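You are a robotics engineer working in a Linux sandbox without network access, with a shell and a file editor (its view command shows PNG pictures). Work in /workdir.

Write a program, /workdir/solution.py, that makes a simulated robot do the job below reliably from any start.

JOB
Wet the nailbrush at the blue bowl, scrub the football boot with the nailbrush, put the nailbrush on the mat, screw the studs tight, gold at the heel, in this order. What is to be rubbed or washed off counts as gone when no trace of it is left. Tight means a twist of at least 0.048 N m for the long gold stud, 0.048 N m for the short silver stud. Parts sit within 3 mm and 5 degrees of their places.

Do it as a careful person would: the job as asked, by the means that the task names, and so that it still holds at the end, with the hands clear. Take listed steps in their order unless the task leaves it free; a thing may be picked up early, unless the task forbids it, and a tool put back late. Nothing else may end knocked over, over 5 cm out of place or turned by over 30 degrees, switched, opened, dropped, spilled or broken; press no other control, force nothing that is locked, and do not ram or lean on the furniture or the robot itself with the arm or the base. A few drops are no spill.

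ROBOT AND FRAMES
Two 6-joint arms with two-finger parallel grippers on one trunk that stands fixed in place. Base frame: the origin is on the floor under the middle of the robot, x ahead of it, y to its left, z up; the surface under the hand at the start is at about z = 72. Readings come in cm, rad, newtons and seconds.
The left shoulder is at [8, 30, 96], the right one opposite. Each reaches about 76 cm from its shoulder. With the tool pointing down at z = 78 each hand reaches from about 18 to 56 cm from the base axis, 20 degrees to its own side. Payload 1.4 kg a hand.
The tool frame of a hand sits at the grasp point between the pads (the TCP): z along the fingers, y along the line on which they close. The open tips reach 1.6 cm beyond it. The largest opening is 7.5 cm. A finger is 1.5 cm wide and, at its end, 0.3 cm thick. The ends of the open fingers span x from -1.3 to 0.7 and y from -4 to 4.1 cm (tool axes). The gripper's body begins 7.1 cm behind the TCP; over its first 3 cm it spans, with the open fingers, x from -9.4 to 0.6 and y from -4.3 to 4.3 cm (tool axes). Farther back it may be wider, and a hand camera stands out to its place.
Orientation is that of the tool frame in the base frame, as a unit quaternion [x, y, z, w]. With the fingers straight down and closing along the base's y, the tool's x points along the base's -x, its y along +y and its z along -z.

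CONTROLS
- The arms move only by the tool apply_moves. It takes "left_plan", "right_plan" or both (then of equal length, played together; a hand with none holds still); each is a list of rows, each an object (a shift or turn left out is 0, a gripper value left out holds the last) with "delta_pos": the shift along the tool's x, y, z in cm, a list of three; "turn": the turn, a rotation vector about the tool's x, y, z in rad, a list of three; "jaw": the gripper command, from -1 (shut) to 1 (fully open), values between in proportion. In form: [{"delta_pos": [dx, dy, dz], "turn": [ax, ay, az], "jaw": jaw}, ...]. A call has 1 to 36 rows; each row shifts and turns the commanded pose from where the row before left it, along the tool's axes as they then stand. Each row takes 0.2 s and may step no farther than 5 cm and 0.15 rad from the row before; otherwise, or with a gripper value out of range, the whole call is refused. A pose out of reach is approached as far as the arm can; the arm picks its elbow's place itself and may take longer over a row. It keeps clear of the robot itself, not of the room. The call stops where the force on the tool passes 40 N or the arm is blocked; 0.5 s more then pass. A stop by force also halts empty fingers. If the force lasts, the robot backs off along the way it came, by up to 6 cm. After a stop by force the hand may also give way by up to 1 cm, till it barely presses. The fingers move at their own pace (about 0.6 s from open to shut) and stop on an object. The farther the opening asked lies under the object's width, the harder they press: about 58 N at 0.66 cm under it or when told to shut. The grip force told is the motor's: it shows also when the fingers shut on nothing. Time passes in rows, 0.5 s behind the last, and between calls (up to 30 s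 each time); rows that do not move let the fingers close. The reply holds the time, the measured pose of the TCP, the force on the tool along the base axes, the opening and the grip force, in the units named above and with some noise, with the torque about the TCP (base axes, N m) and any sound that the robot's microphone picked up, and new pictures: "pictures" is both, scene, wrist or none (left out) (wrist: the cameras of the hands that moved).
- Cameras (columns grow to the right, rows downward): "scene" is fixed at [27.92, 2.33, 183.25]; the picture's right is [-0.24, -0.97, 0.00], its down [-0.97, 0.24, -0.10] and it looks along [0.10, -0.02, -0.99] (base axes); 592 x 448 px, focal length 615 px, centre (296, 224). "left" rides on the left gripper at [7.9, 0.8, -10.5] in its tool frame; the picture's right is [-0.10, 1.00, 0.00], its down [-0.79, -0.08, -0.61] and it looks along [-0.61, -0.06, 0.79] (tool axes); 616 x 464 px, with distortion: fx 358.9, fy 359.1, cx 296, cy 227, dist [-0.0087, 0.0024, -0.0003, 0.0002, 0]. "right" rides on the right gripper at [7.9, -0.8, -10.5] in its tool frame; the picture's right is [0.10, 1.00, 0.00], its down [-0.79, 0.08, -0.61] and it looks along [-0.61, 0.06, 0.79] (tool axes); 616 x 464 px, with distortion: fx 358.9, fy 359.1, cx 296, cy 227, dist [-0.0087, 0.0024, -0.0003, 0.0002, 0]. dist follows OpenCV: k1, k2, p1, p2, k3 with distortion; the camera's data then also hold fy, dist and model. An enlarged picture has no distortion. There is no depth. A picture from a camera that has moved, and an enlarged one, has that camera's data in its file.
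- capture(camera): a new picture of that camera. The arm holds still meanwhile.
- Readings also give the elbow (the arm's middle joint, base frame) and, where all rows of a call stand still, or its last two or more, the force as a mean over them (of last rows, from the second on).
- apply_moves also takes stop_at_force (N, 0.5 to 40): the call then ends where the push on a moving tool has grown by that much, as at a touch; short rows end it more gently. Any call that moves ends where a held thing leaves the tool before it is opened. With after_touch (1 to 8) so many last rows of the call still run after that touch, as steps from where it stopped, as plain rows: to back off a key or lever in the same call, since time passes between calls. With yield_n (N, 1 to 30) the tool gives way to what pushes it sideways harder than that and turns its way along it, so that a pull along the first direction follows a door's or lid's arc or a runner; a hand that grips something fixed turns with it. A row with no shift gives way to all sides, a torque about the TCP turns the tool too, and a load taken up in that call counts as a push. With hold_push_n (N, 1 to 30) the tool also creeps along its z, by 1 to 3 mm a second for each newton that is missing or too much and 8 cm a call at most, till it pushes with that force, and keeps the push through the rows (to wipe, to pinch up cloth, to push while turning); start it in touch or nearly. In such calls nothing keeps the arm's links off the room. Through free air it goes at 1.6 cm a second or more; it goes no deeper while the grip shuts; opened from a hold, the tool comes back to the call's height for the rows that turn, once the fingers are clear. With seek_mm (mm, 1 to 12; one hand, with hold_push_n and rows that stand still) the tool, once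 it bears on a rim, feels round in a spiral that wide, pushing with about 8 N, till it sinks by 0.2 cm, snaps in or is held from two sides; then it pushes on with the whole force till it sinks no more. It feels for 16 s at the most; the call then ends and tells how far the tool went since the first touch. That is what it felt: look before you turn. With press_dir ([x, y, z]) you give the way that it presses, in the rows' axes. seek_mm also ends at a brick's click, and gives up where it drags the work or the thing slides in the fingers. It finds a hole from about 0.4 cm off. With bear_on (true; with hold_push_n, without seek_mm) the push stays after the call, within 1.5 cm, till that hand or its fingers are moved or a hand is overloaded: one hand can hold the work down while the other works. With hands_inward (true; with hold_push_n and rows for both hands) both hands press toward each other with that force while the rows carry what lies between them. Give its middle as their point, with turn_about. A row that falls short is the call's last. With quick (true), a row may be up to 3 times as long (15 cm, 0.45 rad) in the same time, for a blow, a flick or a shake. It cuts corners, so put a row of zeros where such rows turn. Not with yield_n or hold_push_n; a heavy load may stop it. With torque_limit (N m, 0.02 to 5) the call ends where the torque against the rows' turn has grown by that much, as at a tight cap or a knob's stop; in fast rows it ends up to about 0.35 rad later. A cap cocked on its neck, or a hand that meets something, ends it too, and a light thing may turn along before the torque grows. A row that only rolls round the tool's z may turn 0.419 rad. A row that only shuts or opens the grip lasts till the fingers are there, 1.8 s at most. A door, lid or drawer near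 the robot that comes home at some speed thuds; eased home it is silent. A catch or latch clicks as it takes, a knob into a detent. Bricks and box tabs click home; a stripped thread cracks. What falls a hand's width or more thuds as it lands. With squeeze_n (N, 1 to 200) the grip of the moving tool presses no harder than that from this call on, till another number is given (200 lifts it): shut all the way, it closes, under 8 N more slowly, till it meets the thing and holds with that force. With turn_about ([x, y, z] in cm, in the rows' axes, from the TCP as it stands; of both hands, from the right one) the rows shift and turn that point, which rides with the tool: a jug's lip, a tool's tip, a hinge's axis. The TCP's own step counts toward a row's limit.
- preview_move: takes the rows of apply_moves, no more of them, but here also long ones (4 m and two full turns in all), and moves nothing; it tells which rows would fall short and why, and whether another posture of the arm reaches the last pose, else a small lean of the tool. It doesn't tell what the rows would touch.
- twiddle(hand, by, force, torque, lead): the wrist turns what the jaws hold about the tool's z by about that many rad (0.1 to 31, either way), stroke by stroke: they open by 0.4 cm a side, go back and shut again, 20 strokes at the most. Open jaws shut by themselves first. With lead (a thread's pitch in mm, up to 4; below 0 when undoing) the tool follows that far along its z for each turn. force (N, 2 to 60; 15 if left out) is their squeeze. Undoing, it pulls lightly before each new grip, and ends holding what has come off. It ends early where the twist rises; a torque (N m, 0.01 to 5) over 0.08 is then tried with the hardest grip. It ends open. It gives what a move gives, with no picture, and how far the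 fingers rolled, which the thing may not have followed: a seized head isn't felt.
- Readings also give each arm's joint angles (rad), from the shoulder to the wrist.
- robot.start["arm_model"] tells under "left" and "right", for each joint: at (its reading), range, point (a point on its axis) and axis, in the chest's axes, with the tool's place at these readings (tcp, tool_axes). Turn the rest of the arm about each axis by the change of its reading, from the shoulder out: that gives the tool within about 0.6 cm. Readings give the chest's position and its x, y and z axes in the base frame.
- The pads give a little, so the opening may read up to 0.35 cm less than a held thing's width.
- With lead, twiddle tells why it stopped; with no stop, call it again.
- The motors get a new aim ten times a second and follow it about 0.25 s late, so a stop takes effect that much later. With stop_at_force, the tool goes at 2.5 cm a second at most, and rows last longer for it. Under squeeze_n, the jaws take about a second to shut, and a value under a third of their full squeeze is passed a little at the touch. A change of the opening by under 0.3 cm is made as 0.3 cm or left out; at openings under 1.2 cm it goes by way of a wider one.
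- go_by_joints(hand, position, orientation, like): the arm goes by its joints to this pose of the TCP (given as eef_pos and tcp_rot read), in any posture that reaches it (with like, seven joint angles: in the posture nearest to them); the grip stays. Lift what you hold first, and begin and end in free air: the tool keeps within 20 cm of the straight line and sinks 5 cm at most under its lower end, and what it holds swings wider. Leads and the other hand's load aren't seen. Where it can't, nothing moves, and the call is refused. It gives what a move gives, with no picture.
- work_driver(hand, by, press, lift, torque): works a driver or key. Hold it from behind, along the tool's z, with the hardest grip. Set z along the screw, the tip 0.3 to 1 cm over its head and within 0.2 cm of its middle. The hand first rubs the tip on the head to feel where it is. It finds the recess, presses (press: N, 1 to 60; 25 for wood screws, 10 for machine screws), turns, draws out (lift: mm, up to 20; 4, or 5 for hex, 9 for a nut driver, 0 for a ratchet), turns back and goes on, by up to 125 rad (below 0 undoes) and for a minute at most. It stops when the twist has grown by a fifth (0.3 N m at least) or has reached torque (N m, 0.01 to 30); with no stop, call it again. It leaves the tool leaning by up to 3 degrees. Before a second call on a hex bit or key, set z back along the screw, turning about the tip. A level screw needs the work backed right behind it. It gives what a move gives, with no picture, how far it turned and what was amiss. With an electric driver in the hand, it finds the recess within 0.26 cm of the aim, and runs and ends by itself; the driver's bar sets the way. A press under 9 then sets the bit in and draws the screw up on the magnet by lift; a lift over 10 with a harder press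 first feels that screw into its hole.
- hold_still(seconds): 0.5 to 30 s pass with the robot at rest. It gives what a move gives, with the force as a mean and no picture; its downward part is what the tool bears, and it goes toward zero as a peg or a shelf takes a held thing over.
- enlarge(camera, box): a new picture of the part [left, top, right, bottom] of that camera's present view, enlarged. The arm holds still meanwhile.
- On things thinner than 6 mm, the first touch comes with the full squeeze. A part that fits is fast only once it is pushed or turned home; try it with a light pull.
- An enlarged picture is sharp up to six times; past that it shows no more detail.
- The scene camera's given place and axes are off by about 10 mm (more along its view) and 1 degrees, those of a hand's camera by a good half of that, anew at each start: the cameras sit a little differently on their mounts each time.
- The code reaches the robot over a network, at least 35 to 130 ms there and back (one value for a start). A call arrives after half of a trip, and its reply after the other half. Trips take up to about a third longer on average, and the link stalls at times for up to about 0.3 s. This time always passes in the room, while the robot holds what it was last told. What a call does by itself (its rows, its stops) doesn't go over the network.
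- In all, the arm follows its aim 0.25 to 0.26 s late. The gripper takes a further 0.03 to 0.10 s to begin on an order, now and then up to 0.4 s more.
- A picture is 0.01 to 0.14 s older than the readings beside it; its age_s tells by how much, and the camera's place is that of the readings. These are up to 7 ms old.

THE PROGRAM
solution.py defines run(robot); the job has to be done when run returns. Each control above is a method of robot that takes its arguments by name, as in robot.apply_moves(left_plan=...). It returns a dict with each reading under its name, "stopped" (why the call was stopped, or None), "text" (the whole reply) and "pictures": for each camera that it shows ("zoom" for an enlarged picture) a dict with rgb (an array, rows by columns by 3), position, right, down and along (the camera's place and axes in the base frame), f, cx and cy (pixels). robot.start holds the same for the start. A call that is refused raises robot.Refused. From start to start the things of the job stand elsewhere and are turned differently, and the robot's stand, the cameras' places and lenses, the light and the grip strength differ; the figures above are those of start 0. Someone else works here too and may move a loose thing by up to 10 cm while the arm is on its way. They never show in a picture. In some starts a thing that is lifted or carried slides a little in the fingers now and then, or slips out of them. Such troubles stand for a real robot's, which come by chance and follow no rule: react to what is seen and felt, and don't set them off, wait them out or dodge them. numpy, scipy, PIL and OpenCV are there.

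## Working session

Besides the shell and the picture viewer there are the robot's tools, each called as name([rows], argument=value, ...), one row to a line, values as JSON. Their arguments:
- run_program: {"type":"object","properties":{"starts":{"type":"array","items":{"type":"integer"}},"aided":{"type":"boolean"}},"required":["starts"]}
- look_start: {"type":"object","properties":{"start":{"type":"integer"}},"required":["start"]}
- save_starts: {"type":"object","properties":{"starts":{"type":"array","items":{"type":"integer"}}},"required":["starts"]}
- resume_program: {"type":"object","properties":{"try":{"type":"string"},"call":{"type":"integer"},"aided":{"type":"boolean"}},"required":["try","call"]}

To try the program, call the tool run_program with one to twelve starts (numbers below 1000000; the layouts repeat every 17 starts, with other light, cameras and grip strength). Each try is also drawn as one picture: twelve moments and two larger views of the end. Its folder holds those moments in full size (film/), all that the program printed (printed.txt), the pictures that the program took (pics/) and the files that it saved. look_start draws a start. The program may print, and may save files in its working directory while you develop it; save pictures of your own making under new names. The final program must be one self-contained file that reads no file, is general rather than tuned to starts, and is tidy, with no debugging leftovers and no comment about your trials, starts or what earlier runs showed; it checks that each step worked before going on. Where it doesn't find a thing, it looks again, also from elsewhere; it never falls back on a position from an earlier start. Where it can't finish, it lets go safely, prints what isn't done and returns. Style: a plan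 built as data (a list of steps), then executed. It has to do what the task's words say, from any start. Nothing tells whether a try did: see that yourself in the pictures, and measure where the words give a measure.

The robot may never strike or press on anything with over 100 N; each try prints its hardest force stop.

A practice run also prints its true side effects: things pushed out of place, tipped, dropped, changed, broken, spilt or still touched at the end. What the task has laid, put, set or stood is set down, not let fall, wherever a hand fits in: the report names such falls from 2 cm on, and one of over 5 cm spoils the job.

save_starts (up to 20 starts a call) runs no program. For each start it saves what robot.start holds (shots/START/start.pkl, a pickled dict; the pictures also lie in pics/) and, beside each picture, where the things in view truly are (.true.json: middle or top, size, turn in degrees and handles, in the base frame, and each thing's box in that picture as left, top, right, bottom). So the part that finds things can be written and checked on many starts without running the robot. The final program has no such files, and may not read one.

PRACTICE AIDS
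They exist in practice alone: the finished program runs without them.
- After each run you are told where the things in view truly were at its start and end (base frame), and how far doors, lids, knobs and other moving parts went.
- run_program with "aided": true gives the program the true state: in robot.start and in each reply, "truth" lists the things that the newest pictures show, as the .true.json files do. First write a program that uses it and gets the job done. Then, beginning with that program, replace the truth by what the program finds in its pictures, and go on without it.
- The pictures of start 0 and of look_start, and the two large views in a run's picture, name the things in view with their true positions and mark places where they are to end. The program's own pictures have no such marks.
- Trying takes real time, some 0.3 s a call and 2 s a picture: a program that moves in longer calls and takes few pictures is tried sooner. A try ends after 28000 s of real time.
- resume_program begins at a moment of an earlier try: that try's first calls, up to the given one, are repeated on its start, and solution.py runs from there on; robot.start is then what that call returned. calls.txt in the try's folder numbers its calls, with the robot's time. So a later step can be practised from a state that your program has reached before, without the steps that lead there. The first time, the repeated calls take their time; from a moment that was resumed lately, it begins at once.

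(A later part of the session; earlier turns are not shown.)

```bash
cd /workdir; cat src/p9_plan.py src/p7_look.py
```

```text
# ---------------------------------------------------------------- the plan

SOCKET_ORDER = {4: "far toe", 5: "near toe", 2: "far middle", 3: "near middle", 0: "far heel", 1: "near heel"}
Step = collections.namedtuple("Step", "goal action arguments tries vital", defaults=((), 6, True))


class Worker(Fitter):
    """Carries out a plan, and leaves everything safe whatever comes of it."""

    def recover(self):
        for arm in (self.left, self.right):
            if arm.astray:
                self.scene.get_free(arm)
            self.lost_brush(arm)

    def attempt(self, step):
        """Whether a step came off within its tries."""
        for _ in range(step.tries):
            try:
                self.recover()
                step.action(*step.arguments)
                return True
            except Exception as trouble:
                print(f"{step.goal}: {trouble}")
        return False

    def let_go(self, arm):
        """Set down what a hand holds, in a good place or else on what lies under it."""
        if isinstance(arm.held, Stud):
            self.attempt(Step("put the stud down", lambda: arm.held and self.lay_stud(self.best_lay(0)), tries=2))
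        elif arm.held:
            self.attempt(Step("put the brush down", self.stow_brush, tries=2))
        if arm.held:
            spheres = arm.load().spheres()
            height = (spheres[:, 2] - spheres[:, 3] - self.scene.ground(spheres[:, :3])).min()
            self.attempt(Step("lower the hand", lambda: arm.line(raised(arm.pose(), -height), 1.0, stop_at_force=15), tries=1))
            arm.held = None
            arm.set_opening(min(arm.opening + 1.5, FULL_OPENING), rest=4)
            arm.back_off()

    def withdraw(self):
        for arm in (self.left, self.right):
            self.let_go(arm)
        for arm in (self.left, self.right):
            self.park(arm)

    def carry_out(self, plan):
        undone = {step.goal: None for step in plan}
        for step in plan:
            if self.attempt(step):
                undone.pop(step.goal, None)
            elif step.vital:
                break
        self.attempt(Step("clear the hands", self.withdraw, tries=3))
        print("Not done: " + "; ".join(undone) if undone else "The job is done.")


def make_plan(worker):
    studs = [Step(f"screw a {KINDS[socket]} stud tight in the {place} socket", worker.screw_in, (socket,), vital=False)
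             for socket, place in SOCKET_ORDER.items()]
    return [Step("find the boot, the bowl, the brush and the mat", worker.find_things, tries=3),
            Step("calibrate the left hand", worker.calibrate, (worker.left, 5), 3),
            Step("calibrate the right hand", worker.calibrate, (worker.right, 4), 3),
            Step("wet the brush at the bowl", worker.wet_brush, tries=10),
            Step("scrub the boot", worker.scrub, tries=10),
            Step("put the brush on the mat", worker.stow_brush, tries=10),
            Step("calibrate the left hand for the studs", worker.calibrate, (worker.left, 7), 3),
            *studs,
            *studs,         # one that failed may come off once the others are out of its way
            Step("free the hands", worker.withdraw, tries=3),
            Step("leave the brush on the mat", worker.check_brush, tries=3)]


def run(robot):
    worker = Worker(robot)
    worker.carry_out(make_plan(worker))


# ---------------------------------------------------------------- looking round

# Where the hands wait while the table is searched: angle outward, radius, height, lean.
WAITING = [(0, 34, 97, 0), (70, 30, 99, 0), (-25, 32, 101, 0.15), (25, 42, 97, 0.4), (-10, 24, 97, -0.1)]
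WORK_AREA = np.array([48.0, 0.0, 0.0]), 36


def ring(middle, radius, count=12):
    return middle + radius * level(np.arange(count) * 2 * np.pi / count)


class Station:
    """The two arms and the table in front of them."""

    def __init__(self, robot):
        self.robot, self.left, self.right = robot, Arm(robot, "left"), Arm(robot, "right")
        self.scene = Scene((self.left, self.right))

    def other(self, arm):
        return self.right if arm is self.left else self.left

    def park(self, arm, place=WAITING[1]):
        angle, radius, height, lean = place
        yaw = angle * DEG * np.sign(arm.base[1])
        pose = arm.base * [1, 1, 0] + radius * level(yaw) + height * UP, attitude(yaw, lean)
        if np.linalg.norm(arm.pose()[0] - pose[0]) > 3:
            self.scene.travel(arm, pose)

    def overview(self):
        picture = self.robot.capture(camera="scene")["pictures"]["scene"]
        return View(picture, solids=self.left.solids(1.0) + self.right.solids(1.0))

    def note(self, name, place, yaw):
        if name == "boot":
            self.scene.boot = Boot(place, yaw)
        elif name == "bowl":
            self.scene.bowl = Rings(place, BOWL_RIM)
        elif name == "brush":
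            self.scene.brush = Brush(place + 0.4 * UP, spin(UP, yaw))
        else:
            self.scene.mat = Body(place, spin(UP, yaw))

    def find_things(self):
        """Rough places of the large things, from the scene camera or else from the hands."""
        for arm in (self.left, self.right):
            arm.rise(max(WAITING[0][2] - arm.pose()[0][2], 0), step=4)
            arm.resync()
        found = {}
        for place in WAITING:
            for arm in (self.left, self.right):
                self.park(arm, place)
            for look in (self.overview, self.left.look, self.right.look)[:1 if place in WAITING[:2] else 3]:
                missing = [name for name in LOOKS if found.get(name, [0])[0] < (0.75 if name == "mat" else 0.6)]
                view = look() if missing else None
                for name in missing:
                    found[name] = max(found.get(name, [-1]), spot(view, name, TABLE_HEIGHT, *WORK_AREA), key=lambda f: f[0])
            if min(score for score, _, _ in found.values()) > 0.6:
                break
        for name, (score, place, yaw) in found.items():
            if score < 0.4:
                raise Trouble(f"the {name} was not found")
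            self.note(name, place, yaw)

    def calibrate(self, arm, count):
        """Learn an arm's errors from several views of the boot's sockets."""
        boot = self.scene.boot
        self.park(self.other(arm))
        self.scene.studs, self.scene.searched = [], False
        arm.sightings, used = [], []
        for _ in range(count + 5):
            q, _, shown = self.scene.lookouts(arm, boot.sockets, (22, 27, 33, 40))
            q = q[shown.sum(1) == shown.sum(1).max()]
            apart = np.linalg.norm(q[:, None] - used, axis=2).min(1) if used else -np.linalg.norm(q - np.median(q, 0), axis=1)
            used.append(q[apart.argmax()])
            self.scene.travel(arm, arm.pose_at(used[-1]))
            if boot.sight(arm, arm.look()) or boot.sight(arm, arm.zoom(boot.p, 30)):
                arm.calibrate()
                if arm is self.left:
                    self.anchor(arm)
            if len(arm.sightings) >= count:
                break
        arm.tips = finger_tips(arm)
        if len(arm.sightings) < count // 2 or arm.calibrate() > 2.0:
            raise Trouble(f"the {arm.side} hand could not make out the boot's sockets")

    def anchor(self, arm):
        """Put the boot where an arm sees it if that arm's foot is taken to stand right."""
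        scene, turn = self.scene, spin(arm.chain.axes[0], -arm.error[0])

        def moved(points):
            return arm.base + (points - arm.error[6:9] * [1, 1, 0] - arm.base) @ turn.T

        for thing in (scene.bowl, scene.brush, scene.mat):
            thing.p = thing.p + moved(scene.boot.p) - scene.boot.p
        scene.boot.stand(moved(scene.boot.p), scene.boot.yaw + heading(turn[:, 0]))
        arm.sightings = [(q, sense, moved(marks), *rest) for q, sense, marks, *rest in arm.sightings]
        arm.error[[0, 6, 7]] = 0

    def visit(self, arm, points, distances, used, steep=0.5, screens=()):
        """Go to a lookout for points, away from the camera places in `used`; which of the points it shows."""
        q, eyes, shown = self.scene.lookouts(arm, points, distances, steep)
        worth = (shown * (1 - unit(points - eyes[:, None])[..., 2])).mean(1) - 0.03 * np.linalg.norm(q - arm.q, axis=1)
        for eye in used:
            worth -= 0.6 * np.exp(-np.linalg.norm(eyes - eye, axis=1) / 10)
        for solid in screens:
            worth -= hidden(eyes, points.mean(0), solid)
        if arm.held:
            hands = arm.pose_at(q)[0]
            worth -= 0.012 * (hands[:, 2] - self.scene.ground(hands))
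        used.append(eyes[worth.argmax()])
        self.scene.travel(arm, arm.pose_at(q[worth.argmax()]))
        return shown[worth.argmax()]

    def locate(self, arm, name):
        """Find the bowl or the mat anew with a hand camera."""
        scene = self.scene
        self.park(self.other(arm))
        near = getattr(scene, name).p
        for radius in (7, 14, 22):
            points, used = np.vstack([ring(near, radius), ring(near, radius / 2, 6)]), []
            for _ in range(2):
                shown = self.visit(arm, points, (19 + radius, 26 + radius), used)
                points = points if shown.all() else points[~shown]
                view = arm.look()
                score, place, yaw = spot(view, name, scene.table, near, radius + 5)
                if score > 0.5:
                    self.note(name, place, yaw)
                    if name == "mat" or self.see_bowl(view, 1.2) or score > 0.75:
                        return
            self.park(arm)
            score, place, _ = spot(self.overview(), name, scene.table, *WORK_AREA)
            near = place if score > 0.5 else near
        raise Trouble(f"the {name} was not found")

    def see_bowl(self, view, doubt):
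        """Whether a picture shows the bowl about where it is believed to be; if so, note its place."""
        guess = self.scene.bowl
        sketch = Sketch(view, guess.p)
        fits = [refine(guess.placed(place, guess.R), [sketch], (0.8, 0.5, 0.5, 0.3, 0.3, 0.2, 0.2), ((0.3, 0.3, 0.03), (0.002, 0.002, 0.2)))
                for place in (guess.p, *ring(guess.p, doubt, 6))]
        fits = [seen for seen in fits if seen.score > 0.28 and abs(seen.p[2] - guess.p[2]) < 0.9 and bowl_colours(view, seen)]
        self.scene.bowl = max(fits, key=lambda seen: seen.score, default=guess)
        return bool(fits)

    def find_brush(self, arm):
        """Find the brush anew with a hand's camera, or else with the other one's; the hand that saw it."""
        for looker in (arm, self.other(arm)):
            if not looker.held and self.look_for_brush(looker):
                return looker
        raise Trouble("the brush was not found")

    def look_for_brush(self, arm):
        """Whether pictures from two places or more show the brush, however it lies."""
        scene, near = self.scene, self.scene.brush.middle
        self.park(self.other(arm))
        arm.set_opening(FULL_OPENING)
        for radius in (9, 14, 22):
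            views, places, used = [], [], []
            for attempt in range(4):
                wide = 7 if views else radius
                self.visit(arm, np.vstack([ring(near, wide), ring(near, wide / 2, 6)]), (19 + wide, 26 + wide), used, 0.5, scene.screens()[:1])
                view = arm.look()
                place = red_spot(view, scene, near, wide + 12)
                if place is None and attempt and not views:
                    break
                if place is not None:
                    views, places = views + [view], places + [place]
                    near = crossing([view.p for view in views], places)
                if len(views) > 1 and self.make_out_brush(views, near):
                    return True
            self.park(arm)
            place = red_spot(self.overview(), scene, near, 99)
            near = near if place is None else place
        return False

    def make_out_brush(self, views, near):
        """Whether pictures agree on the brush near a place; if so, note how it lies."""
        silhouettes = [Silhouette(view, near, self.scene.screens()) for view in views]
        free = any_brush(silhouettes, near)
        flat, upright = lying_level(free)
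        flat = fit_brush(flat, silhouettes, np.r_[[0.5] * 3, 0.2 * upright])
        brush = flat if flat.score > free.score - 0.035 else free
        if brush.score > 0.5:
            self.scene.brush = brush
        return brush.score > 0.5

    def see_brush(self, arm):
        """Whether a new picture shows the brush about where it is believed to be; if so, note its place."""
        guess, upright = self.scene.brush, lying_level(self.scene.brush)[1]
        silhouette = Silhouette(arm.look(), guess.middle, self.scene.screens() + self.other(arm).solids())
        seen = fit_brush(guess, [silhouette], np.r_[np.where(upright, 0.1, 0.4), np.where(upright, 0.1, 0.008)])
        if seen.score > min(0.6, 0.65 * guess.score or 1):
            self.scene.brush = seen
        return self.scene.brush is seen


# ---------------------------------------------------------------- finding the studs

KINDS = ("gold", "gold", "silver", "silver", "silver", "silver")      # by socket
NEAR_AREA, WIDE_AREA = ((-25, -22), (1, 24)), ((-26, -42), (14, 27))
SOLE_AREA = (-5, -13), (5, 13)
DOUBTFUL, SEEN, SURE = 0.21, 0.26, 0.34   # scores of a stud's outline


def blobs(view, boot, area, height, grain=0.15):
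    """Places on a level sheet that differ in colour from all that lies round them, each with its contrast."""
    x, y = (np.arange(low - 2.5, high + 2.5, grain) for low, high in zip(*area))
    points = boot.world(np.stack(np.meshgrid(x, y, [height], indexing="ij"), -1)[:, :, 0])
    known = view.shows(points.reshape(-1, 3)).reshape(points.shape[:2]) & (np.linalg.norm(points - view.p, axis=2) < 45)
    red, green, blue = np.moveaxis(np.log(view.colours(points, grain) + 10), -1, 0)
    look = cv2.GaussianBlur(np.dstack([red - green, 0.6 * (blue - green), 0.12 * green]), (0, 0), 0.7)
    look[~ndimage.binary_erosion(known, iterations=2)] = np.nan
    shifts = np.round(ring(0, 1.75 / grain, 16)[:, :2]).astype(int)
    gaps = np.sort([np.linalg.norm(look - np.roll(look, shift, (0, 1)), axis=2) for shift in shifts], axis=0)
    odd = ndimage.gaussian_filter(ndimage.median_filter(np.where(np.isfinite(gaps[8]), gaps[0], 0), 7), 2)
    peaks = (odd == ndimage.maximum_filter(odd, int(3 / grain))) & (odd > 0.055)
    return list(zip(odd[peaks], points[peaks]))


def kind_at(view, place):
    patch = np.stack(np.meshgrid(*[np.linspace(-0.45, 0.45, 12)] * 2), -1) @ view.R[:, :2].T
    _, green, blue = view.colours(place + patch, 0.05).T + 5
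    return "gold" if np.median(blue / green) < 0.55 else "silver"


def best_match(sketch, guesses, span, keep):
    """The stud that fits a picture best, of some guesses that may be up to `span` cm off."""
    rough = [refine(stud, [sketch], (0.15, 0.1, 0.1, 0.06), (0.7, 0.12)) for stud in recognise(sketch, guesses, span, keep)]
    rough = sorted(rough, key=lambda stud: -stud.score)[:3]
    return max((search(stud, [sketch], tilts=np.array([-7, 0, 7]) * DEG) for stud in rough), key=lambda stud: stud.score)


def turned(stud, angle):
    return stud.placed(stud.p, stud.R @ spin(UP, angle))


def named_like(stud, model):
    """The same stud with its corners numbered as in a model."""
    return turned(stud, np.round(heading(model.R[:, 0] @ stud.R) / (60 * DEG)) * 60 * DEG)


def stands_at(stud, seat):
    return stud.tilt < 8 * DEG and np.linalg.norm((stud.p - seat)[:2]) < 0.5 and abs(stud.p[2] - seat[2]) < 1.0


class Surveyor(Station):
    """Finds the studs with the left hand's camera."""

    def __init__(self, robot):
        super().__init__(robot)
        self.screwed, self.seats = {}, {}

    def close_up(self, place, width, skip=None):
        view = self.left.zoom(place, width)
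        view.solids += self.scene.solids(skip)
        return Sketch(view, place)

    def examine(self, place, known=None, span=1.0):
        """The stud near a place in a new close picture, however it lies."""
        sketch = self.close_up(place, 5 + 2 * span, known)
        kind = known.kind if known else kind_at(sketch.view, place)
        found = best_match(sketch, [stud.placed(stud.p - stud.middle + place, stud.R) for stud in resting_poses(kind)], span, 12)
        same = best_match(sketch, [known], span, 1) if known else found
        end_on = abs(unit(same.p - sketch.view.p) @ same.axis) > 0.85
        return same if same.score > found.score - (0.1 if end_on else 0.02) and same.score > SEEN else found

    def watch(self, stud, span=0.5, turns=(0,)):
        """A stud that lies about as believed, in a new close picture; and that picture."""
        sketch = self.close_up(stud.middle, 4.5 + span, stud)
        guesses = [turned(stud, angle * DEG) for angle in turns]
        seen = max(best_match(sketch, guesses, span, 3), search(stud, [sketch], (-0.1, 0, 0.1)), key=lambda s: s.score)
        ray = unit(seen.middle - sketch.view.p)
        farther = (seen.middle - stud.middle) @ ray
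        if seen.score < 1.3 * stud.sureness and abs(farther) < 1.2:
            seen.p = seen.p - farther * ray / (1 + (seen.score / stud.sureness) ** 12)
            seen = search(seen, [sketch], (-0.05, 0, 0.05), fixed=ray)
        seen.sureness = max(seen.score, 0.98 * stud.sureness)
        return named_like(seen, stud), sketch

    def rest(self, stud):
        """Put a seen stud down on what lies under it."""
        boot, bottom = self.scene.boot, stud.hull()[:, 2].min()
        floors = self.scene.ground(ring(stud.middle, 0.6))
        if stud.tilt < 10 * DEG and np.linalg.norm((boot.holes - stud.p)[:, :2], axis=1).min() < 0.6:
            floors = np.array([0, -PIN]) + boot.holes[0, 2]
        stud.p = stud.p + (floors[abs(floors - bottom).argmin()] - bottom) * UP
        return stud

    def survey(self):
        """Find all studs that are not screwed in, first where they belong and then all over the table."""
        arm, scene, boot, used = self.left, self.scene, self.scene.boot, []
        scene.studs, scene.searched = list(self.screwed.values()), False
        self.park(self.right)
        arm.set_opening(FULL_OPENING)
        for (left, near), (right, far) in (NEAR_AREA, SOLE_AREA, NEAR_AREA, WIDE_AREA):
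            points = boot.world(list(itertools.product(np.arange(left, right, 3), np.arange(near, far, 3), [0])))
            points[:, 2] = 1 + scene.ground(points - (right - left > 12) * 5 * UP)
            for _ in range(5):
                if len(points) and len(scene.studs) < len(KINDS):
                    points = points[~self.visit(arm, points, (24, 30), used, 0.75)]
                    self.note_studs(arm.look())
        scene.searched = True

    def note_studs(self, view):
        """Add the new studs that a picture shows; doubtful ones only if they show from another side as well."""
        scene, doubtful = self.scene, []
        view.solids += scene.solids() + ([scene.brush.solid(0.7)] if scene.brush else [])
        found = blobs(view, scene.boot, WIDE_AREA, BOARD + 0.9) + blobs(view, scene.boot, SOLE_AREA, 0.9)
        for _, place in sorted(found, key=lambda blob: -blob[0])[:8]:
            if all(np.linalg.norm(np.cross(known.middle - view.p, unit(place - view.p))) > 1.4 for known in scene.studs + doubtful):
                stud = self.examine(place)
                height = stud.p[2]
                grounded = abs(self.rest(stud).p[2] - height) < 1.2
                if grounded and stud.score > SURE:
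                    self.add_stud(stud)
                elif grounded and stud.score > DOUBTFUL:
                    doubtful.append(stud)
        for stud in sorted(doubtful, key=lambda stud: -stud.score):
            if self.missing(stud.kind):
                self.visit(self.left, ring(stud.middle, 2.5), (16, 21, 28, 36), [view.p], 0.5, scene.solids())
                seen = self.examine(stud.middle, stud)
                if seen.score > SEEN and np.linalg.norm(seen.middle - stud.middle) < 1.3:
                    self.add_stud(self.rest(max(seen, stud, key=lambda stud: stud.score)))

    def missing(self, kind):
        return sum(stud.kind == kind for stud in self.scene.studs) < KINDS.count(kind)

    def add_stud(self, stud):
        """Note a stud, and count it as started if it stands in a socket of its kind."""
        if self.missing(stud.kind):
            self.scene.studs.append(stud)
            for socket, seat in self.seats.items():
                if KINDS[socket] == stud.kind and stands_at(stud, seat):
                    self.screwed.setdefault(socket, stud)
```

```bash
cd /workdir; cat src/p4_stud.py src/p5_space.py; cat build.py full.py src/exp.py | head -220
```

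```text
# ---------------------------------------------------------------- a stud and its outline

FLATS = 1.7                               # across the flats
CORNER = FLATS / np.sqrt(3)
HEX = np.array([0, 0.05, 0.8, 0.9])        # heights of the underside, the flats' two ends and the cone's foot
HEX_RADII = np.array([0.94, CORNER, CORNER, 0.88])
PIN, PIN_RADIUS = 0.5, 0.245
CONES = {"gold": np.array([0.8, 0.36, 1.9, 0.21]),      # foot radius, tip radius, height, rounding
         "silver": np.array([0.8, 0.4, 1.5, 0.19])}
WASHER = (0.29, 0.754)                     # radii of a socket's hole and rim
HEX_NORMALS = level((np.arange(6) + 0.5) * np.pi / 3)


class Body:
    """A rigid thing of known shape; `score` tells how well its edges were last seen."""

    CENTRE = np.zeros(3)

    def __init__(self, p, R):
        self.p, self.R, self.score = np.array(p, float), R, 0.0

    @property
    def axis(self):
        return self.R[:, 2]

    @property
    def middle(self):
        return self.p + self.R @ self.CENTRE

    @property
    def tilt(self):
        return np.arccos(np.clip(self.axis[2], -1, 1))

    def placed(self, p, R):
        twin = copy.copy(self)
        twin.p, twin.R = p, R
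        return twin

    def carried(self, pose):
        return self.placed(pose[0] + pose[1] @ self.p, pose[1] @ self.R)

    def holder(self, body):
        """Pose of a tool that holds this body (given in the tool's frame) where another one is."""
        R = body.R @ self.R.T
        return body.p - R @ self.p, R

    def seen_from(self, pose):
        return self.placed((self.p - pose[0]) @ pose[1], pose[1].T @ self.R)


class Rings(Body):
    """Circles round one axis."""

    def __init__(self, p, radii):
        super().__init__(p, np.eye(3))
        self.radii = radii

    def edges(self, eye):
        around = level(np.arange(48) * np.pi / 24) @ self.R.T
        along = np.cross(self.axis, around)
        length = np.linalg.norm(np.cross(along, unit(eye - self.p)), axis=1) * np.pi / 24
        return (np.vstack([self.p + around * r for r in self.radii]), np.vstack([along] * len(self.radii)),
                np.concatenate([length * r for r in self.radii]))


class Stud(Body):
    """p is the middle of the hexagon's underside, z runs up the cone, x to a corner."""

    CENTRE = np.array([0, 0, 0.425])

    def __init__(self, kind, p, R):
        super().__init__(p, R)
        self.kind, self.sureness = kind, 0.0        # the score of the pictures that gave its distance

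    @property
    def tip(self):
        return self.p - PIN * self.axis

    def solid(self):
        normals = np.vstack([HEX_NORMALS, UP, -UP]) @ self.R.T
        return normals, normals @ self.p + np.r_[[FLATS / 2] * 6, CONES[self.kind][2], 0] + 0.05

    def spheres(self):
        return np.c_[self.p + np.outer([-0.25, 0.4, CONES[self.kind][2] - 0.55], self.axis), [0.25, 1.0, 0.6]]

    def hull(self):
        _, tip, height, rounding = CONES[self.kind]
        ring = level(np.arange(12) * np.pi / 6)
        return self.p + np.vstack([ring[::2] * CORNER, ring[::2] * CORNER + HEX[2] * UP, ring * PIN_RADIUS - PIN * UP,
                                   ring * (tip + rounding) + (height - 0.06) * UP]) @ self.R.T

    def edges(self, eye, count=6):
        """Points, directions and lengths of the edges that show from a viewpoint."""
        foot, tip, height, rounding = CONES[self.kind]
        eye = (eye - self.p) @ self.R
        t = ((np.arange(count) + 0.5) / count)[:, None]
        parts = []

        def segment(a, b, worth=1.0):
            parts.append((a + (0.08 + 0.84 * t) * (b - a), np.tile(unit(b - a), (count, 1)),
                          np.full(count, worth * np.linalg.norm(b - a) / count)))

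        def arc(points, around, radius, keep, worth=1.0):
            parts.append((points[keep], np.cross(UP, around)[keep],
                          np.full(keep.sum(), worth * 2 * np.pi * radius / len(around))))

        corners = level(np.arange(7) * np.pi / 3)
        rings = [corners * radius + z * UP for radius, z in zip(HEX_RADII, HEX)]
        facing = [np.full(6, eye[2] < 0)]
        for low, high in zip(rings, rings[1:]):
            facing.append((np.cross(low[1:] - low[:-1], (high - low)[:-1]) * (eye - low[:-1])).sum(1) > 0)
        facing.append(np.full(6, eye[2] > HEX[3]))
        for i in range(6):
            if facing[2][i] or facing[2][i - 1]:
                segment(rings[1][i], rings[2][i])
            for k, ring in enumerate(rings):
                if facing[k][i] or facing[k + 1][i]:
                    segment(ring[i], ring[i + 1], 0.5 if facing[k][i] and facing[k + 1][i] and k != 2 else 1.0)

        slope = np.arctan2(foot - tip - rounding, height - rounding - HEX[3])
        bend = tip * np.array([1, 0, 0]) + (height - rounding) * UP
        around = level((np.arange(5 * count) + 0.5) * 2 * np.pi / (5 * count))
        ray = unit(eye - HEX[3] * UP)
        away, side = np.hypot(*ray[:2]) + 1e-9, heading(ray)
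        cosine = -np.tan(slope) * ray[2] / away
        for sign in (-1, 1):
            if abs(cosine) < 1:
                out = level(side + sign * np.arccos(cosine))
                segment(out * foot + HEX[3] * UP,
                        out * (tip + rounding * np.cos(slope)) + (bend[2] + rounding * np.sin(slope)) * UP)
            out = level(side + sign * np.pi / 2) * PIN_RADIUS
            segment(out, out - (PIN - 0.06) * UP)
        rise = np.arctan(-(around @ ray) / (ray[2] + 1e-9))[:, None]
        arc(around * (tip + rounding * np.cos(rise)) + UP * (bend[2] + rounding * np.sin(rise)),
            around, tip + rounding, rise[:, 0] > slope)
        arc(around * foot + HEX[3] * UP, around, foot, (around @ ray) * np.cos(slope) + ray[2] * np.sin(slope) > 0.1, 0.5)
        arc(around * (PIN_RADIUS - 0.03) - (PIN - 0.02) * UP, around, PIN_RADIUS, (around @ ray) * ray[2] > 0.05)

        points, along, length = (np.concatenate(x) for x in zip(*parts))
        sides = around[::max(1, count // 3)] * np.cos(slope) + UP * np.sin(slope)
        body = (np.vstack([HEX_NORMALS, UP, -UP]), np.r_[[FLATS / 2] * 6, HEX[2], -HEX[1]] - 0.02)
        cone = (np.vstack([sides, UP, -UP]),
                np.r_[[foot * np.cos(slope) + HEX[3] * np.sin(slope)] * len(sides), height - 0.06, -HEX[2]] - 0.05)
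        keep = ~hidden(points, eye, body) & ~hidden(points, eye, cone)
        length = length * np.linalg.norm(np.cross(along, ray), axis=1)
        return self.p + points[keep] @ self.R.T, along[keep] @ self.R.T, length[keep]


class Sketch:
    """A close picture prepared for finding edges near a point; further `solids` may hide parts of it."""

    def __init__(self, view, point, solids=()):
        self.view, self.solids = view, solids
        self.scale = view.scale(point)
        self.tone = np.log(view.rgb.astype(np.float32) + 14)
        self.blurred = {}

    def image(self, blur):
        if blur not in self.blurred:
            self.blurred[blur] = cv2.GaussianBlur(self.tone, (0, 0), max(0.7, blur * self.scale))
        return self.blurred[blur]

    def visible(self, points):
        return self.view.shows(points, self.solids)

    def offsets(self, points, along, reach):
        """Across each edge: its direction, how far the nearest clear edge lies, and how clear that is."""
        across = unit(np.cross(points - self.view.p, along))
        s = np.linspace(-1.2, 1.2, 25) * reach
        strip = points[:, None, None] + s[:, None, None] * across[:, None, None] \
            + np.array([-0.05, 0, 0.05])[:, None] * along[:, None, None]
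        at = self.view.pixels(strip).reshape(len(points), -1, 2).astype(np.float32)
        tone = cv2.remap(self.image(reach / 10), at[..., 0], at[..., 1], cv2.INTER_LINEAR, borderMode=cv2.BORDER_REPLICATE)
        tone = tone.reshape(len(points), 25, 3, 3)
        jump = np.linalg.norm((tone[:, 4:] - tone[:, :-4]).mean(2), axis=2)
        peak = (jump[:, 1:-1] >= jump[:, :-2]) & (jump[:, 1:-1] >= jump[:, 2:])
        clear = jump[:, 1:-1] / (jump[:, 1:-1] + 0.2) * peak
        i = (clear * np.exp(-0.8 * (s[3:-3] / reach) ** 2)).argmax(1)
        rows = np.arange(len(points))
        a, b, c = (jump[rows, i + k] for k in range(3))
        fine = np.clip(0.5 * (a - c) / np.minimum(a - 2 * b + c, -1e-6), -0.5, 0.5)
        return across, s[3:-3][i] + fine * (s[1] - s[0]), clear[rows, i]


def refine(guess, sketches, reaches=(0.25, 0.25, 0.15, 0.15, 0.08, 0.08, 0.05, 0.05), loose=(0.3, 0.3), fixed=(0, 0, 0)):
    """Move a body's model onto the edges in the pictures, but not along the direction `fixed`.

    `loose` is the doubt (cm, rad) of the guess, in its own axes."""
    body = guess.placed(guess.p, guess.R)
    prior = block_diag(*[guess.R / np.square(doubt) @ guess.R.T for doubt in loose])
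    prior[:3, :3] += 1e6 * np.outer(fixed, fixed)
    for reach in reaches:
        H = prior
        g = prior @ np.r_[guess.middle - body.middle, to_vector(guess.R @ body.R.T)]
        support = total = 0.0
        for sketch in sketches:
            points, along, length = body.edges(sketch.view.p)
            keep = sketch.visible(points)
            if keep.sum() > 5:
                across, offset, clear = sketch.offsets(points[keep], along[keep], reach)
                fit = length[keep] * clear / (1 + (offset / (0.35 * reach)) ** 2)
                J = np.hstack([across, np.cross(points[keep] - body.middle, across)])
                weight = fit * 60 / reach ** 2
                H, g = H + (J.T * weight) @ J, g + (J.T * weight) @ offset
                support, total = support + fit.sum(), total + length[keep].sum()
        step = np.linalg.solve(H, g)
        middle, body.R = body.middle + step[:3], from_vector(step[3:]) @ body.R
        body.p = middle - body.R @ body.CENTRE
    body.score = support / (total + 2.0)
    return body


def search(guess, sketches, shifts=(0,), tilts=(0,), loose=(0.5, 0.2), reach=0.12, fixed=(0, 0, 0)):
    """The best of many fits, begun at shifts (cm) across the view and at tilts (rad) toward the camera."""
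    across = sketches[0].view.R
    starts = []
    for right, down, tilt in itertools.product(shifts[::2], shifts, tilts):
        R = spin(across[:, 0], tilt) @ guess.R
        starts.append(guess.placed(guess.middle + across @ [right, down, 0] - R @ guess.CENTRE, R))
    rough = sorted((refine(s, sketches, (reach, reach, 0.06), loose, fixed) for s in starts), key=lambda s: -s.score)
    return max((refine(s, sketches, (0.06, 0.05, 0.05, 0.04, 0.04), loose, fixed) for s in rough[:3]), key=lambda s: s.score)


def resting_poses(kind):
    """The ways in which a stud can lie on level ground, at every heading."""
    on_cone = 109 if kind == "gold" else 120
    for tilt, roll, span in ((0, 0, 60), (180, 0, 60), (35, 0, 360), (42, 30, 360), (90, 30, 360),
                             (on_cone, 30, 360), (on_cone + 7, 0, 360)):
        for yaw in np.arange(0, span, 15):
            stud = Stud(kind, np.zeros(3), spin(UP, yaw * DEG) @ spin((0, 1, 0), tilt * DEG) @ spin(UP, roll * DEG))
            stud.p = -stud.middle * [1, 1, 0] - stud.hull()[:, 2].min() * UP
            yield stud


def recognise(sketch, guesses, span=0.9, keep=8):
    """The guesses that fit a picture best, each slid across the view by up to `span` cm."""
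    view, grid = sketch.view, 16.0
    shrink = grid / sketch.scale
    tone = cv2.resize(sketch.image(0.025), None, fx=shrink * 2, fy=shrink * 2, interpolation=cv2.INTER_AREA)
    gx, gy = cv2.Sobel(tone, -1, 1, 0) / 4, cv2.Sobel(tone, -1, 0, 1) / 4
    maps, reach = [], int(span * grid)
    for angle in np.arange(12) * np.pi / 12:
        across = np.linalg.norm(gy * np.cos(angle) - gx * np.sin(angle), axis=2)
        along = np.linalg.norm(gx * np.cos(angle) + gy * np.sin(angle), axis=2)
        clear = np.clip(across - 1.5 * along, 0, None)
        clear = cv2.dilate(cv2.blur(clear / (clear + 0.15), (3, 3)), np.ones((3, 3)))
        maps.append(np.pad(cv2.resize(clear, None, fx=0.5, fy=0.5, interpolation=cv2.INTER_AREA), reach))
    windows = np.lib.stride_tricks.sliding_window_view(np.array(maps), (2 * reach + 1,) * 2, (1, 2))
    found = []
    for stud in guesses:
        points, along, length = stud.edges(view.p, 4)
        at = view.pixels(points)
        bins = np.round(heading(view.pixels(points + 0.05 * along) - at) * 12 / np.pi).astype(int) % 12
        u, v = np.clip(np.round((at + 0.5) * shrink - 0.5).astype(int), 0, np.array(windows.shape[2:0:-1]) - 1).T
        length = length * sketch.visible(points)
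        score = np.tensordot(length, windows[bins, v, u], 1) / (length.sum() + 4)
        row, column = np.unravel_index(score.argmax(), score.shape)
        moved = stud.placed(stud.p + view.R[:, :2] @ [column - reach, row - reach] / grid, stud.R)
        moved.score = score.max()
        found.append(moved)
    return sorted(found, key=lambda s: -s.score)[:keep]


# ---------------------------------------------------------------- keeping clear of things

TRUNK = (-10, -41, 79), (14, 41, 86)      # the robot's own top plate
STUD_AREA = (-24, -21, TABLE), (0, 23, BOARD + 2.5)       # in front of the boot
TABLE_AREA = (-23, -42, -99), (15, 22, 99)                # what is carried should stay above this
FINGER_Z = np.array([-5.1, -3.4, -2.3, -1.2, -0.3, 0.4, 1.0, 1.45])
FINGER_BACK = np.array([-8.6, -5.6, -4.1, -2.7, -2.0, -1.55, -1.1, -0.8])
FINGER_FRONT = np.linspace(0.7, 0.4, 8)
FINGER_THICK = np.array([3.2, 2.3, 1.6, 1.0, 0.75, 0.55, 0.35, 0.2])


def hand_spheres(opening, camera_y):
    """Spheres (x, y, z, radius) that cover a hand in its tool frame, padded more the farther from the tips."""
    spheres = [(x, side * (opening / 2 + 0.08 + y), z, 0.12)
               for z, back, front, thick in zip(FINGER_Z, FINGER_BACK, FINGER_FRONT, FINGER_THICK)
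               for x in np.linspace(back, front, 3 if z > -1 else 5) for y in (0, thick) for side in (-1, 1)]
    spheres += [(x, y, z, 0.8) for x in np.linspace(-8.6, -0.2, 4) for y in np.linspace(-3.5, 3.5, 4) for z in (-6.5, -9.3)]
    spheres += [(x, camera_y, -11.5, 0.7) for x in (0.5, 2.5, 4.5, 6.5)]
    spheres += [(8.7, camera_y, -11.5, 1.3), (-4.35, 0, -11, 3.1), (-4.35, 0, -14, 3.1)]
    spheres = np.array(spheres)
    spheres[:, 3] += np.minimum(0.45, 0.045 * np.linalg.norm(spheres[:, :3] - [0, 0, 1.5], axis=1))
    return spheres


def box_distance(points, low, high):
    d = np.maximum(np.asarray(low) - points, points - np.asarray(high))
    return np.linalg.norm(np.maximum(d, 0), axis=-1) + np.minimum(d.max(-1), 0)


class Scene:
    """What is known about the things on the table."""

    def __init__(self, arms):
        self.arms = arms
        self.boot = self.bowl = self.brush = self.mat = None
        self.studs, self.searched = [], False

    @property
    def table(self):
        return self.boot.p[2] + TABLE if self.boot else TABLE_HEIGHT

    def ground(self, points):
        """Height of what lies under points: the sole (if they are above it), the rack, the board or the table."""
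< truncated lines 309-476 >
...  tree.append(branch + [path[count - 1]])
            return count / len(path)

        for _ in range(900):
            trees.reverse()
            target = trees[0][chance.integers(len(trees[0]))][-1] + chance.uniform(0.1, 0.7) * chance.normal(size=6) / self.WEIGHTS
            if self.arm.chain.margin(target) > 0.02 and grow(trees[0], target) and grow(trees[1], trees[0][-1][-1]) == 1:
                return trees[0][-1][1:] + trees[1][-1][1:]
        return []

    def shortest(self, stops):
        """The postures along the shortest free way by some stops, or None."""
        nodes = np.vstack([self.ends, *stops])
        cost = np.linalg.norm((nodes[:, None] - nodes) * self.WEIGHTS, axis=2) + 0.1
        cost[:, 2:] += 0.2 * self.scene.overhang(self.arm, nodes)[2:]
        queue, done = [(0.0, 0.0, (0,))], set()
        while queue:
            _, spent, chain = heapq.heappop(queue)
            last = chain[-1]
            if last in done or (len(chain) > 1 and not self.free(self.steps(nodes[chain[-2]], nodes[last], 2.5)).all()):
                continue
            if last == 1:
                return np.vstack([self.steps(nodes[i], nodes[j]) for i, j in zip(chain, chain[1:])])
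            done.add(last)
            for i in set(range(len(nodes))) - done:
                heapq.heappush(queue, (spent + cost[last, i] + cost[i, 1] * (i != 1), spent + cost[last, i], chain + (i,)))

    def plan(self):
        path = self.shortest(self.likely_stops()) if self.tight[1] > -0.9 else None
        for wanted in (1.8, 0.9) if self.tight[1] > -0.9 else ():
            if path is None:
                self.wanted = wanted
                stops = self.random_stops()
                self.wanted -= 0.15
                self.tight -= 0.03
                path = self.shortest(stops + self.likely_stops())
        if path is None:
            self.arm.astray = self.tight[0] < 1
            raise Trouble(f"there is no free way for the {self.arm.side} arm")
        return path
import sys,re; sys.path.insert(0,'/workdir/src'); import dev
s=''.join(l for l in dev.source().splitlines(True) if 'self.debug(' not in l)
open(sys.argv[1],'w').write(s)
import sys; sys.path.insert(0,'/workdir/src')
import dev,pickle,time; dev.load(globals()); exec(open('/workdir/src/exp.py').read())
@guard
def run(robot):
    J=Worker(robot); spy_all(robot,J); J.carry_out(make_plan(J))
import json
LOG=[]
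def truth(robot,arm=None):
    r=robot.capture(camera=arm.side if arm else 'scene'); return r['truth']
def near(T,p,name='stud'):
    c=[t for t in T if name in t['name']]
    return min(c,key=lambda t:np.linalg.norm(np.array(t['centre'])-p)) if c else None
def quick_cal(sc,arm,count=7):
    boot=sc.boot
    p,R=arm.pose(); arm.line((p+[0,0,7],R),rest=0); arm.resync()
    q,eye=sc.lookouts(arm,boot.sockets,(22,27,33,40))
    steep=unit(eye-boot.p)[:,2]; k=steep>min(.5,steep.max()-.15); q,eye=q[k],eye[k]
    for g in spread_out(q,q[np.linalg.norm(q-np.median(q,0),axis=1).argmin()],count):
        sc.travel(arm,arm.pose_at(g)); v=arm.look()
        arm.brightest=np.maximum(arm.brightest,v.rgb.max(2))
        ok=boot.sight(arm,v)
        if ok: rms=arm.calibrate()
        log('cal',len(q),g,ok,len(arm.sightings[-1][2]) if ok else 0,round(rms,2) if ok else '')
    arm.tips=finger_tips(arm); rms=arm.calibrate()
    e=arm.error;log('calibrated',arm.side,arm.tips is not None,round(rms,2),'off',e[:6]/DEG,'shift',e[6:9],'cam',e[9:12],e[12:15]/DEG,'lash',(BACKLASH+e[16:])/DEG)
def guard(f):
    def run(robot):
        import traceback
        try: f(robot)
        except Exception as e:
            log(traceback.format_exc()); print('EXC',repr(e)[:100])
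    return run
def save_state(name,*arms):
    pickle.dump([{k:v for k,v in a.__dict__.items() if k not in('robot','reply','lens','chain')}|{'chain':a.chain.__dict__} for a in arms],open(name,'wb'))

def startno():
    return int(os.getcwd().split('start')[-1])
import os
def gpoint(lean):
    d=np.array([np.sin(lean),0,np.cos(lean)]); f=np.array([-np.cos(lean),0,np.sin(lean)])
    s=np.clip(.2*(1/np.tan(max(lean,.01))-np.tan(lean)),-.35,.7)
    return np.array([.5,0,1.58])-.25*d+s*f
def at(point,yaw,lean,G=None):
    R=attitude(yaw,lean); return point-R@(gpoint(lean) if G is None else G),R
def say(tag,arm,G=np.zeros(3),ref=np.zeros(3)):
    p,R=arm.pose(); r=arm.reply
    print(tag,'t%.0f'%r['clock'],'at',p+R@G-ref,'yaw %.1f'%(heading(R[:,1])/DEG-90),'open %.2f'%arm.opening,'grip',r[arm.side+'_grip_force'],'F',arm.force,'M',r[arm.side+'_moment'],r['stopped'] or '', ' '.join(l for l in r['text'].split('\n') if 'sound' in l or 'hear' in l))
def tz(robot,arm,point,width,ref):
    import json
    arm.lens.p,arm.lens.R=arm.camera(arm.pose()); size=arm.lens.size
    half=size/2*np.clip(width*arm.lens.scale(point)/size[0],1/6,1.); mid=np.clip(arm.lens.pixels(point),half,size-half)
    r=robot.enlarge(camera=arm.side,box=[float(v) for v in np.r_[mid-half,mid+half]])
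    t=near(r.get('truth',[]),point)
    if t: print('   truth',np.array(t['centre'])-ref,t['yaw'],t['tilt'])
    return arm.view(r['pictures']['zoom']),t
_log=open('log.txt','w')
def log(*a):
    _print(*a,file=_log,flush=True)
def say(tag,arm,G=np.zeros(3),ref=np.zeros(3)):
    p,R=arm.pose(); r=arm.reply
    log(tag,'t%.0f'%r['clock'],'at',p+R@G-ref,'yaw %.1f'%(heading(R[:,1])/DEG-90),'open %.2f'%arm.opening,'grip',r[arm.side+'_grip_force'],'F',arm.force,'M',r[arm.side+'_moment'],r['stopped'] or '', [l for l in r['text'].split('\n') if not l.startswith(('left','right','chest','clock','stopped'))] or '')
TR={}
def tz(robot,arm,point,width):
    arm.lens.p,arm.lens.R=arm.camera(arm.pose()); size=arm.lens.size
    half=size/2*np.clip(width*arm.lens.scale(point)/size[0],1/6,1.); mid=np.clip(arm.lens.pixels(point),half,size-half)
    r=robot.enlarge(camera=arm.side,box=[float(v) for v in np.r_[mid-half,mid+half]])
    TR['t']=near(r.get('truth',[]),point)
    return arm.view(r['pictures']['zoom'])
def tt(ref=0):
    t=TR['t']; return 'truth %s %d/%d'%(np.array(t['centre'])-ref,t['yaw'],t['tilt']) if t else ''
NPIC=[0]
def keep(view,*bodies,sk=None):
    from PIL import Image
    im=(255*(view.rgb/255)**.7).astype(np.uint8).copy()
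    for b in bodies:
        P,A,L=b.edges(view.p)
        if sk is not None: k=sk.visible(P); P,A=P[k],A[k]
        for a,c in zip(view.pixels(P-.025*A),view.pixels(P+.025*A)): cv2.line(im,tuple((a*16).astype(int)),tuple((c*16).astype(int)),(255,0,255),1,cv2.LINE_AA,4)
    NPIC[0]+=1; Image.fromarray(im).save('fit%03d.jpg'%NPIC[0],quality=85); return NPIC[0]
DATA=[]
def stash(tag,view,arm,**k):
    DATA.append(dict(tag=tag,view={a:b for a,b in view.__dict__.items() if a!='rgb'},png=cv2.imencode('.png',view.rgb)[1],pose=arm.pose(),opening=arm.opening,truth=TR.get('t'),q=arm.q,sense=arm.sense,
        **{a:(b.__dict__ if isinstance(b,Body) else b) for a,b in k.items()}))
    with open('data.pkl','ab') as f: pickle.dump(DATA.pop(),f)
def spy(robot):
    """log every zoom's truth"""
    real=robot.enlarge
    def enlarge(**k):
        r=real(**k); TR['all']=r.get('truth',[]); return r
    robot.enlarge=enlarge
    g=globals(); w=g['watch']
    def watch(arm,guess,*a,**k):
        s,sk=w(arm,guess,*a,**k); TR['t']=near(TR['all'],s.middle); i=keep(sk.view,s,sk=sk); h=s.seen_from(arm.pose())
        if TR.get('stash'): stash('watch',sk.view,arm,stud=s,guess=guess)
        log('  see',i,s.kind[0],'%.2f'%s.score,'mid',s.middle,'tilt %.1f yaw %.1f'%(s.tilt/DEG,heading(s.R[:,0])/DEG),'in',h.middle,tt()); return s,sk
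    g['watch']=watch
def say(tag,arm,G=np.zeros(3),ref=np.zeros(3)):
    p,R=arm.pose(); r=arm.reply
    log(tag,'t%.0f'%r['clock'],'at',p+R@G-ref,'yaw %.1f'%(heading(R[:,1])/DEG-90),'open %.2f'%arm.opening,'grip',r[arm.side+'_grip_force'],'F',arm.force,'M',r[arm.side+'_moment'],r['stopped'] or '', [l for l in r['text'].split('\n') if not l.startswith(('left','right','chest','clock','stop'))] or '')
STD=('clock','_eef_pos','_tcp_rot','_contact_force','_moment','_opening','_grip_force','_joint angles','_elbow','chest','_mean force','picture','joints allow','stops so far')
def tap(robot):
    """log odd reply lines, keep newest truth"""
    for name in ('apply_moves','go_by_joints','capture','enlarge','hold_still'):
        def w(real=getattr(robot,name),name=name,**k):
            r=real(**k); TR['clock']=r.get('clock',TR.get('clock')); TR['n']=TR.get('n',0)+1
            if r.get('truth'): TR['all']=r['truth']
            odd=[l for l in r['text'].split('\n') if l.strip() and not any(s in l.split(':')[0] for s in STD)]
            if name in('apply_moves','go_by_joints') and (odd or r['stopped']): log('    !',TR['n'],name,r['stopped'],' / '.join(odd)[:300])
            return r
        setattr(robot,name,w)
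def trace(obj,*names):
    for name in names:
        def w(*a,real=getattr(obj,name),name=name,**k):
            log('t%.0f #%d'%(TR.get('clock') or 0,TR.get('n',0)),name,*[x.side if isinstance(x,Arm) else x for x in a if isinstance(x,(str,Arm,int,float))])
            return real(*a,**k)
        setattr(obj,name,w)
def tru(name,p=0):
    t=near(TR.get('all',[]),p,name); return 'truth %s y%s t%s'%(t.get('centre',t.get('top')),t.get('yaw'),t.get('tilt')) if t else 'truth -'
def over(v,b):
    im=(255*(v.rgb/255)**.7).astype(np.uint8).copy(); m=red_parts(v).astype(np.uint8)
    cv2.drawContours(im,cv2.findContours(m,cv2.RETR_LIST,cv2.CHAIN_APPROX_NONE)[0],-1,(255,255,0),1)
    for H,c in((BACK_HULL,(0,255,255)),(BRISTLE_HULL,(0,0,255))):
        cv2.polylines(im,[cv2.convexHull((16*v.pixels(b.p+H@b.R.T).clip(-2000,2000)).astype(np.int32))],True,c,1,cv2.LINE_AA,4)
    NPIC[0]+=1; cv2.imwrite('fit%03d.jpg'%NPIC[0],im[...,::-1]); return NPIC[0]
def spy_large(J):
    g=globals(); f=g['fit_brush']
    def fit_brush(guess,sils,*a,**k):
        b=f(guess,sils,*a,**k); TR['fit']=TR.get('fit',[])[-1:]+[b]; TR['view']=sils[-1].view; return b
    g['fit_brush']=fit_brush
    def tell(tag,b,*more):
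        log('   '+tag,over(TR['view'],b),'/'.join('%.2f'%x.score for x in TR['fit']),(b.p-1.85*b.axis+TR.get('off',0)).round(1),'y%.0f t%.1f'%(heading(b.R[:,0])/DEG,b.tilt/DEG),*more,tru('brush')); TR['fit']=[]
    def make_out_brush(*a,real=J.make_out_brush):
        r=real(*a); tell('found %s'%r,J.scene.brush); return r
    def see_brush(arm,real=J.see_brush):
        r=real(arm); tell('brush %s'%r,TR['fit'][-1]); return r
    def feel_brush(arm,real=J.feel_brush):
        r=real(arm); tell('held',arm.load(),'in',arm.held.middle.round(1),'lean %.0f'%(hand_lean(arm.held)/DEG),'o%.2f'%arm.opening); return r
    def see_bowl(view,d,real=J.see_bowl):
        r=real(view,d); b=J.scene.bowl; log('   bowl',r,keep(view,b),'%.2f'%b.score,(b.p+TR.get('off',0)).round(1),tru('bowl')); return r
    for w in (make_out_brush,see_brush,feel_brush,see_bowl): setattr(J,w.__name__,w)
def freeze(J,name='state.pkl'):
    """pickle a station's state for resume_program"""
    import types
    def enc(o):
        if isinstance(o,(Arm,Chain,View,Boot,Body,Scene)): return ('@',type(o).__name__,{k:enc(v) for k,v in o.__dict__.items() if k not in('robot','reply') and not callable(v)})
        if isinstance(o,list): return [enc(x) for x in o]
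        return o
    pickle.dump({k:enc(v) for k,v in J.__dict__.items() if k not in('robot','known','debug') and not callable(v)},open(name,'wb')); log('FROZEN',name,'at call',TR.get('n'))
def thaw(robot,name,C):
    def dec(o):
        if isinstance(o,tuple) and len(o)==3 and isinstance(o[0],str) and o[0]=='@':
            K=globals()[o[1]]; x=K.__new__(K); x.__dict__.update({k:dec(v) for k,v in o[2].items()})
            if K is Arm: x.robot=robot; x.reply=robot.start
            return x
        if isinstance(o,list): return [dec(x) for x in o]
        return o
    J=C.__new__(C); J.__dict__.update({k:dec(v) for k,v in pickle.load(open(name,'rb')).items()}); J.robot=robot; J.known={}; return J

def attempt(J,name,*a,tries=4):
    for i in range(tries):
        try:
            for arm in (J.left,J.right):
                if arm.astray: arm.back_off()
            return getattr(J,name)(*a)
        except Trouble as e:
            import traceback; log('TROUBLE',name,e,[f.name for f in traceback.extract_tb(e.__traceback__) if f.name!='w'][1:])
    raise RuntimeError('gave up '+name)
def spy_travel(J):
    for arm in (J.left,J.right):
        def w(real=arm.resync,arm=arm):
            if not arm.astray and abs(arm.aim-arm.q).max()>.05: log('   RESYNC',arm.side,'aim',arm.aim,'q',arm.q)
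            real()
        arm.resync=w
def spy_studs(J):
    def desc(s):
        t=near(TR.get('all',[]),s.middle+TR.get('off',0)); h=s.seen_from(J.left.pose())
        return '%s %.2f mid %s t%.0f y%.0f in %s lean %.0f | %s'%(s.kind[0],s.score,s.middle,s.tilt/DEG,heading(s.R[:,0])/DEG,h.middle,hand_lean(h)/DEG,
            '%s %s y%s t%s'%(t['name'][-8:],t['centre'],t.get('yaw'),t.get('tilt')) if t else '-')
    def close_up(*a,real=J.close_up,**k):
        TR['sk']=real(*a,**k); return TR['sk']
    def watch(stud,*a,real=J.watch,**k):
        s,sk=real(stud,*a,**k); log('   see',keep(sk.view,s,sk=sk),desc(s)); return s,sk
    def examine(*a,real=J.examine,**k):
        s=real(*a,**k); log('   exa',keep(TR['sk'].view,s,sk=TR['sk']),desc(s)); return s
    def find_seat(socket,sk,near_,*a,real=J.find_seat):
        p,sc=real(socket,sk,near_,*a); log('   seat',keep(sk.view,Rings(p,WASHER),sk=sk),'%.2f'%sc,p,p-J.scene.boot.sockets[socket]); return p,sc
    def best_take(stud,socket,real=J.best_take):
        r=real(stud,socket)
        if not TR.get('quiet'):
            h=stud.seen_from(r[1]) if r[1] else None
            log('   take?',stud.kind[0],J.scene.boot.local(stud.middle),'t%.0f'%(stud.tilt/DEG),'%.2f'%r[0],r[2],h and 'in %s lean %.0f yaw %.0f'%(h.middle,hand_lean(h)/DEG,hand_heading(r[1][1])/DEG))
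        return r
    def best_lay(socket,real=J.best_lay):
        TR['quiet']=1
        try: s=real(socket)
        finally: TR['quiet']=0
        log('   lay',J.scene.boot.local(s.middle),'t%.0f'%(s.tilt/DEG)); return s
    def swing(*a,real=J.swing,**k):
        r=real(*a,**k); TR['swing']=np.array(r)/DEG; return r
    for f in (close_up,watch,examine,find_seat,best_take,best_lay,swing): setattr(J,f.__name__,f)
    trace(J,'survey','take_stud','lay_stud','start_thread','run_down')
    J.debug=lambda tag:say('    '+tag,J.left,GRIP)
def freeze(J,name='state.pkl'):
    import cloudpickle_ as cp
    cp.dump(J,name,globals()); log('FROZEN',name,'at call',TR.get('n'))
def thaw(robot,name,C):
    import cloudpickle_ as cp
    return cp.load(robot,name,C,globals())
def spy_all(robot,J):
    import traceback
    tap(robot); spy_travel(J); spy_studs(J); spy_large(J)
    trace(J,'locate','find_brush','pass_brush','take_brush','set_brush','scrub_round')
    def mud_left(arm,real=J.mud_left):
        m=real(arm); log('   MUD %.2f'%m); return m
    J.mud_left=mud_left
    def attempt(step,real=J.attempt):
        def action(*a):
```

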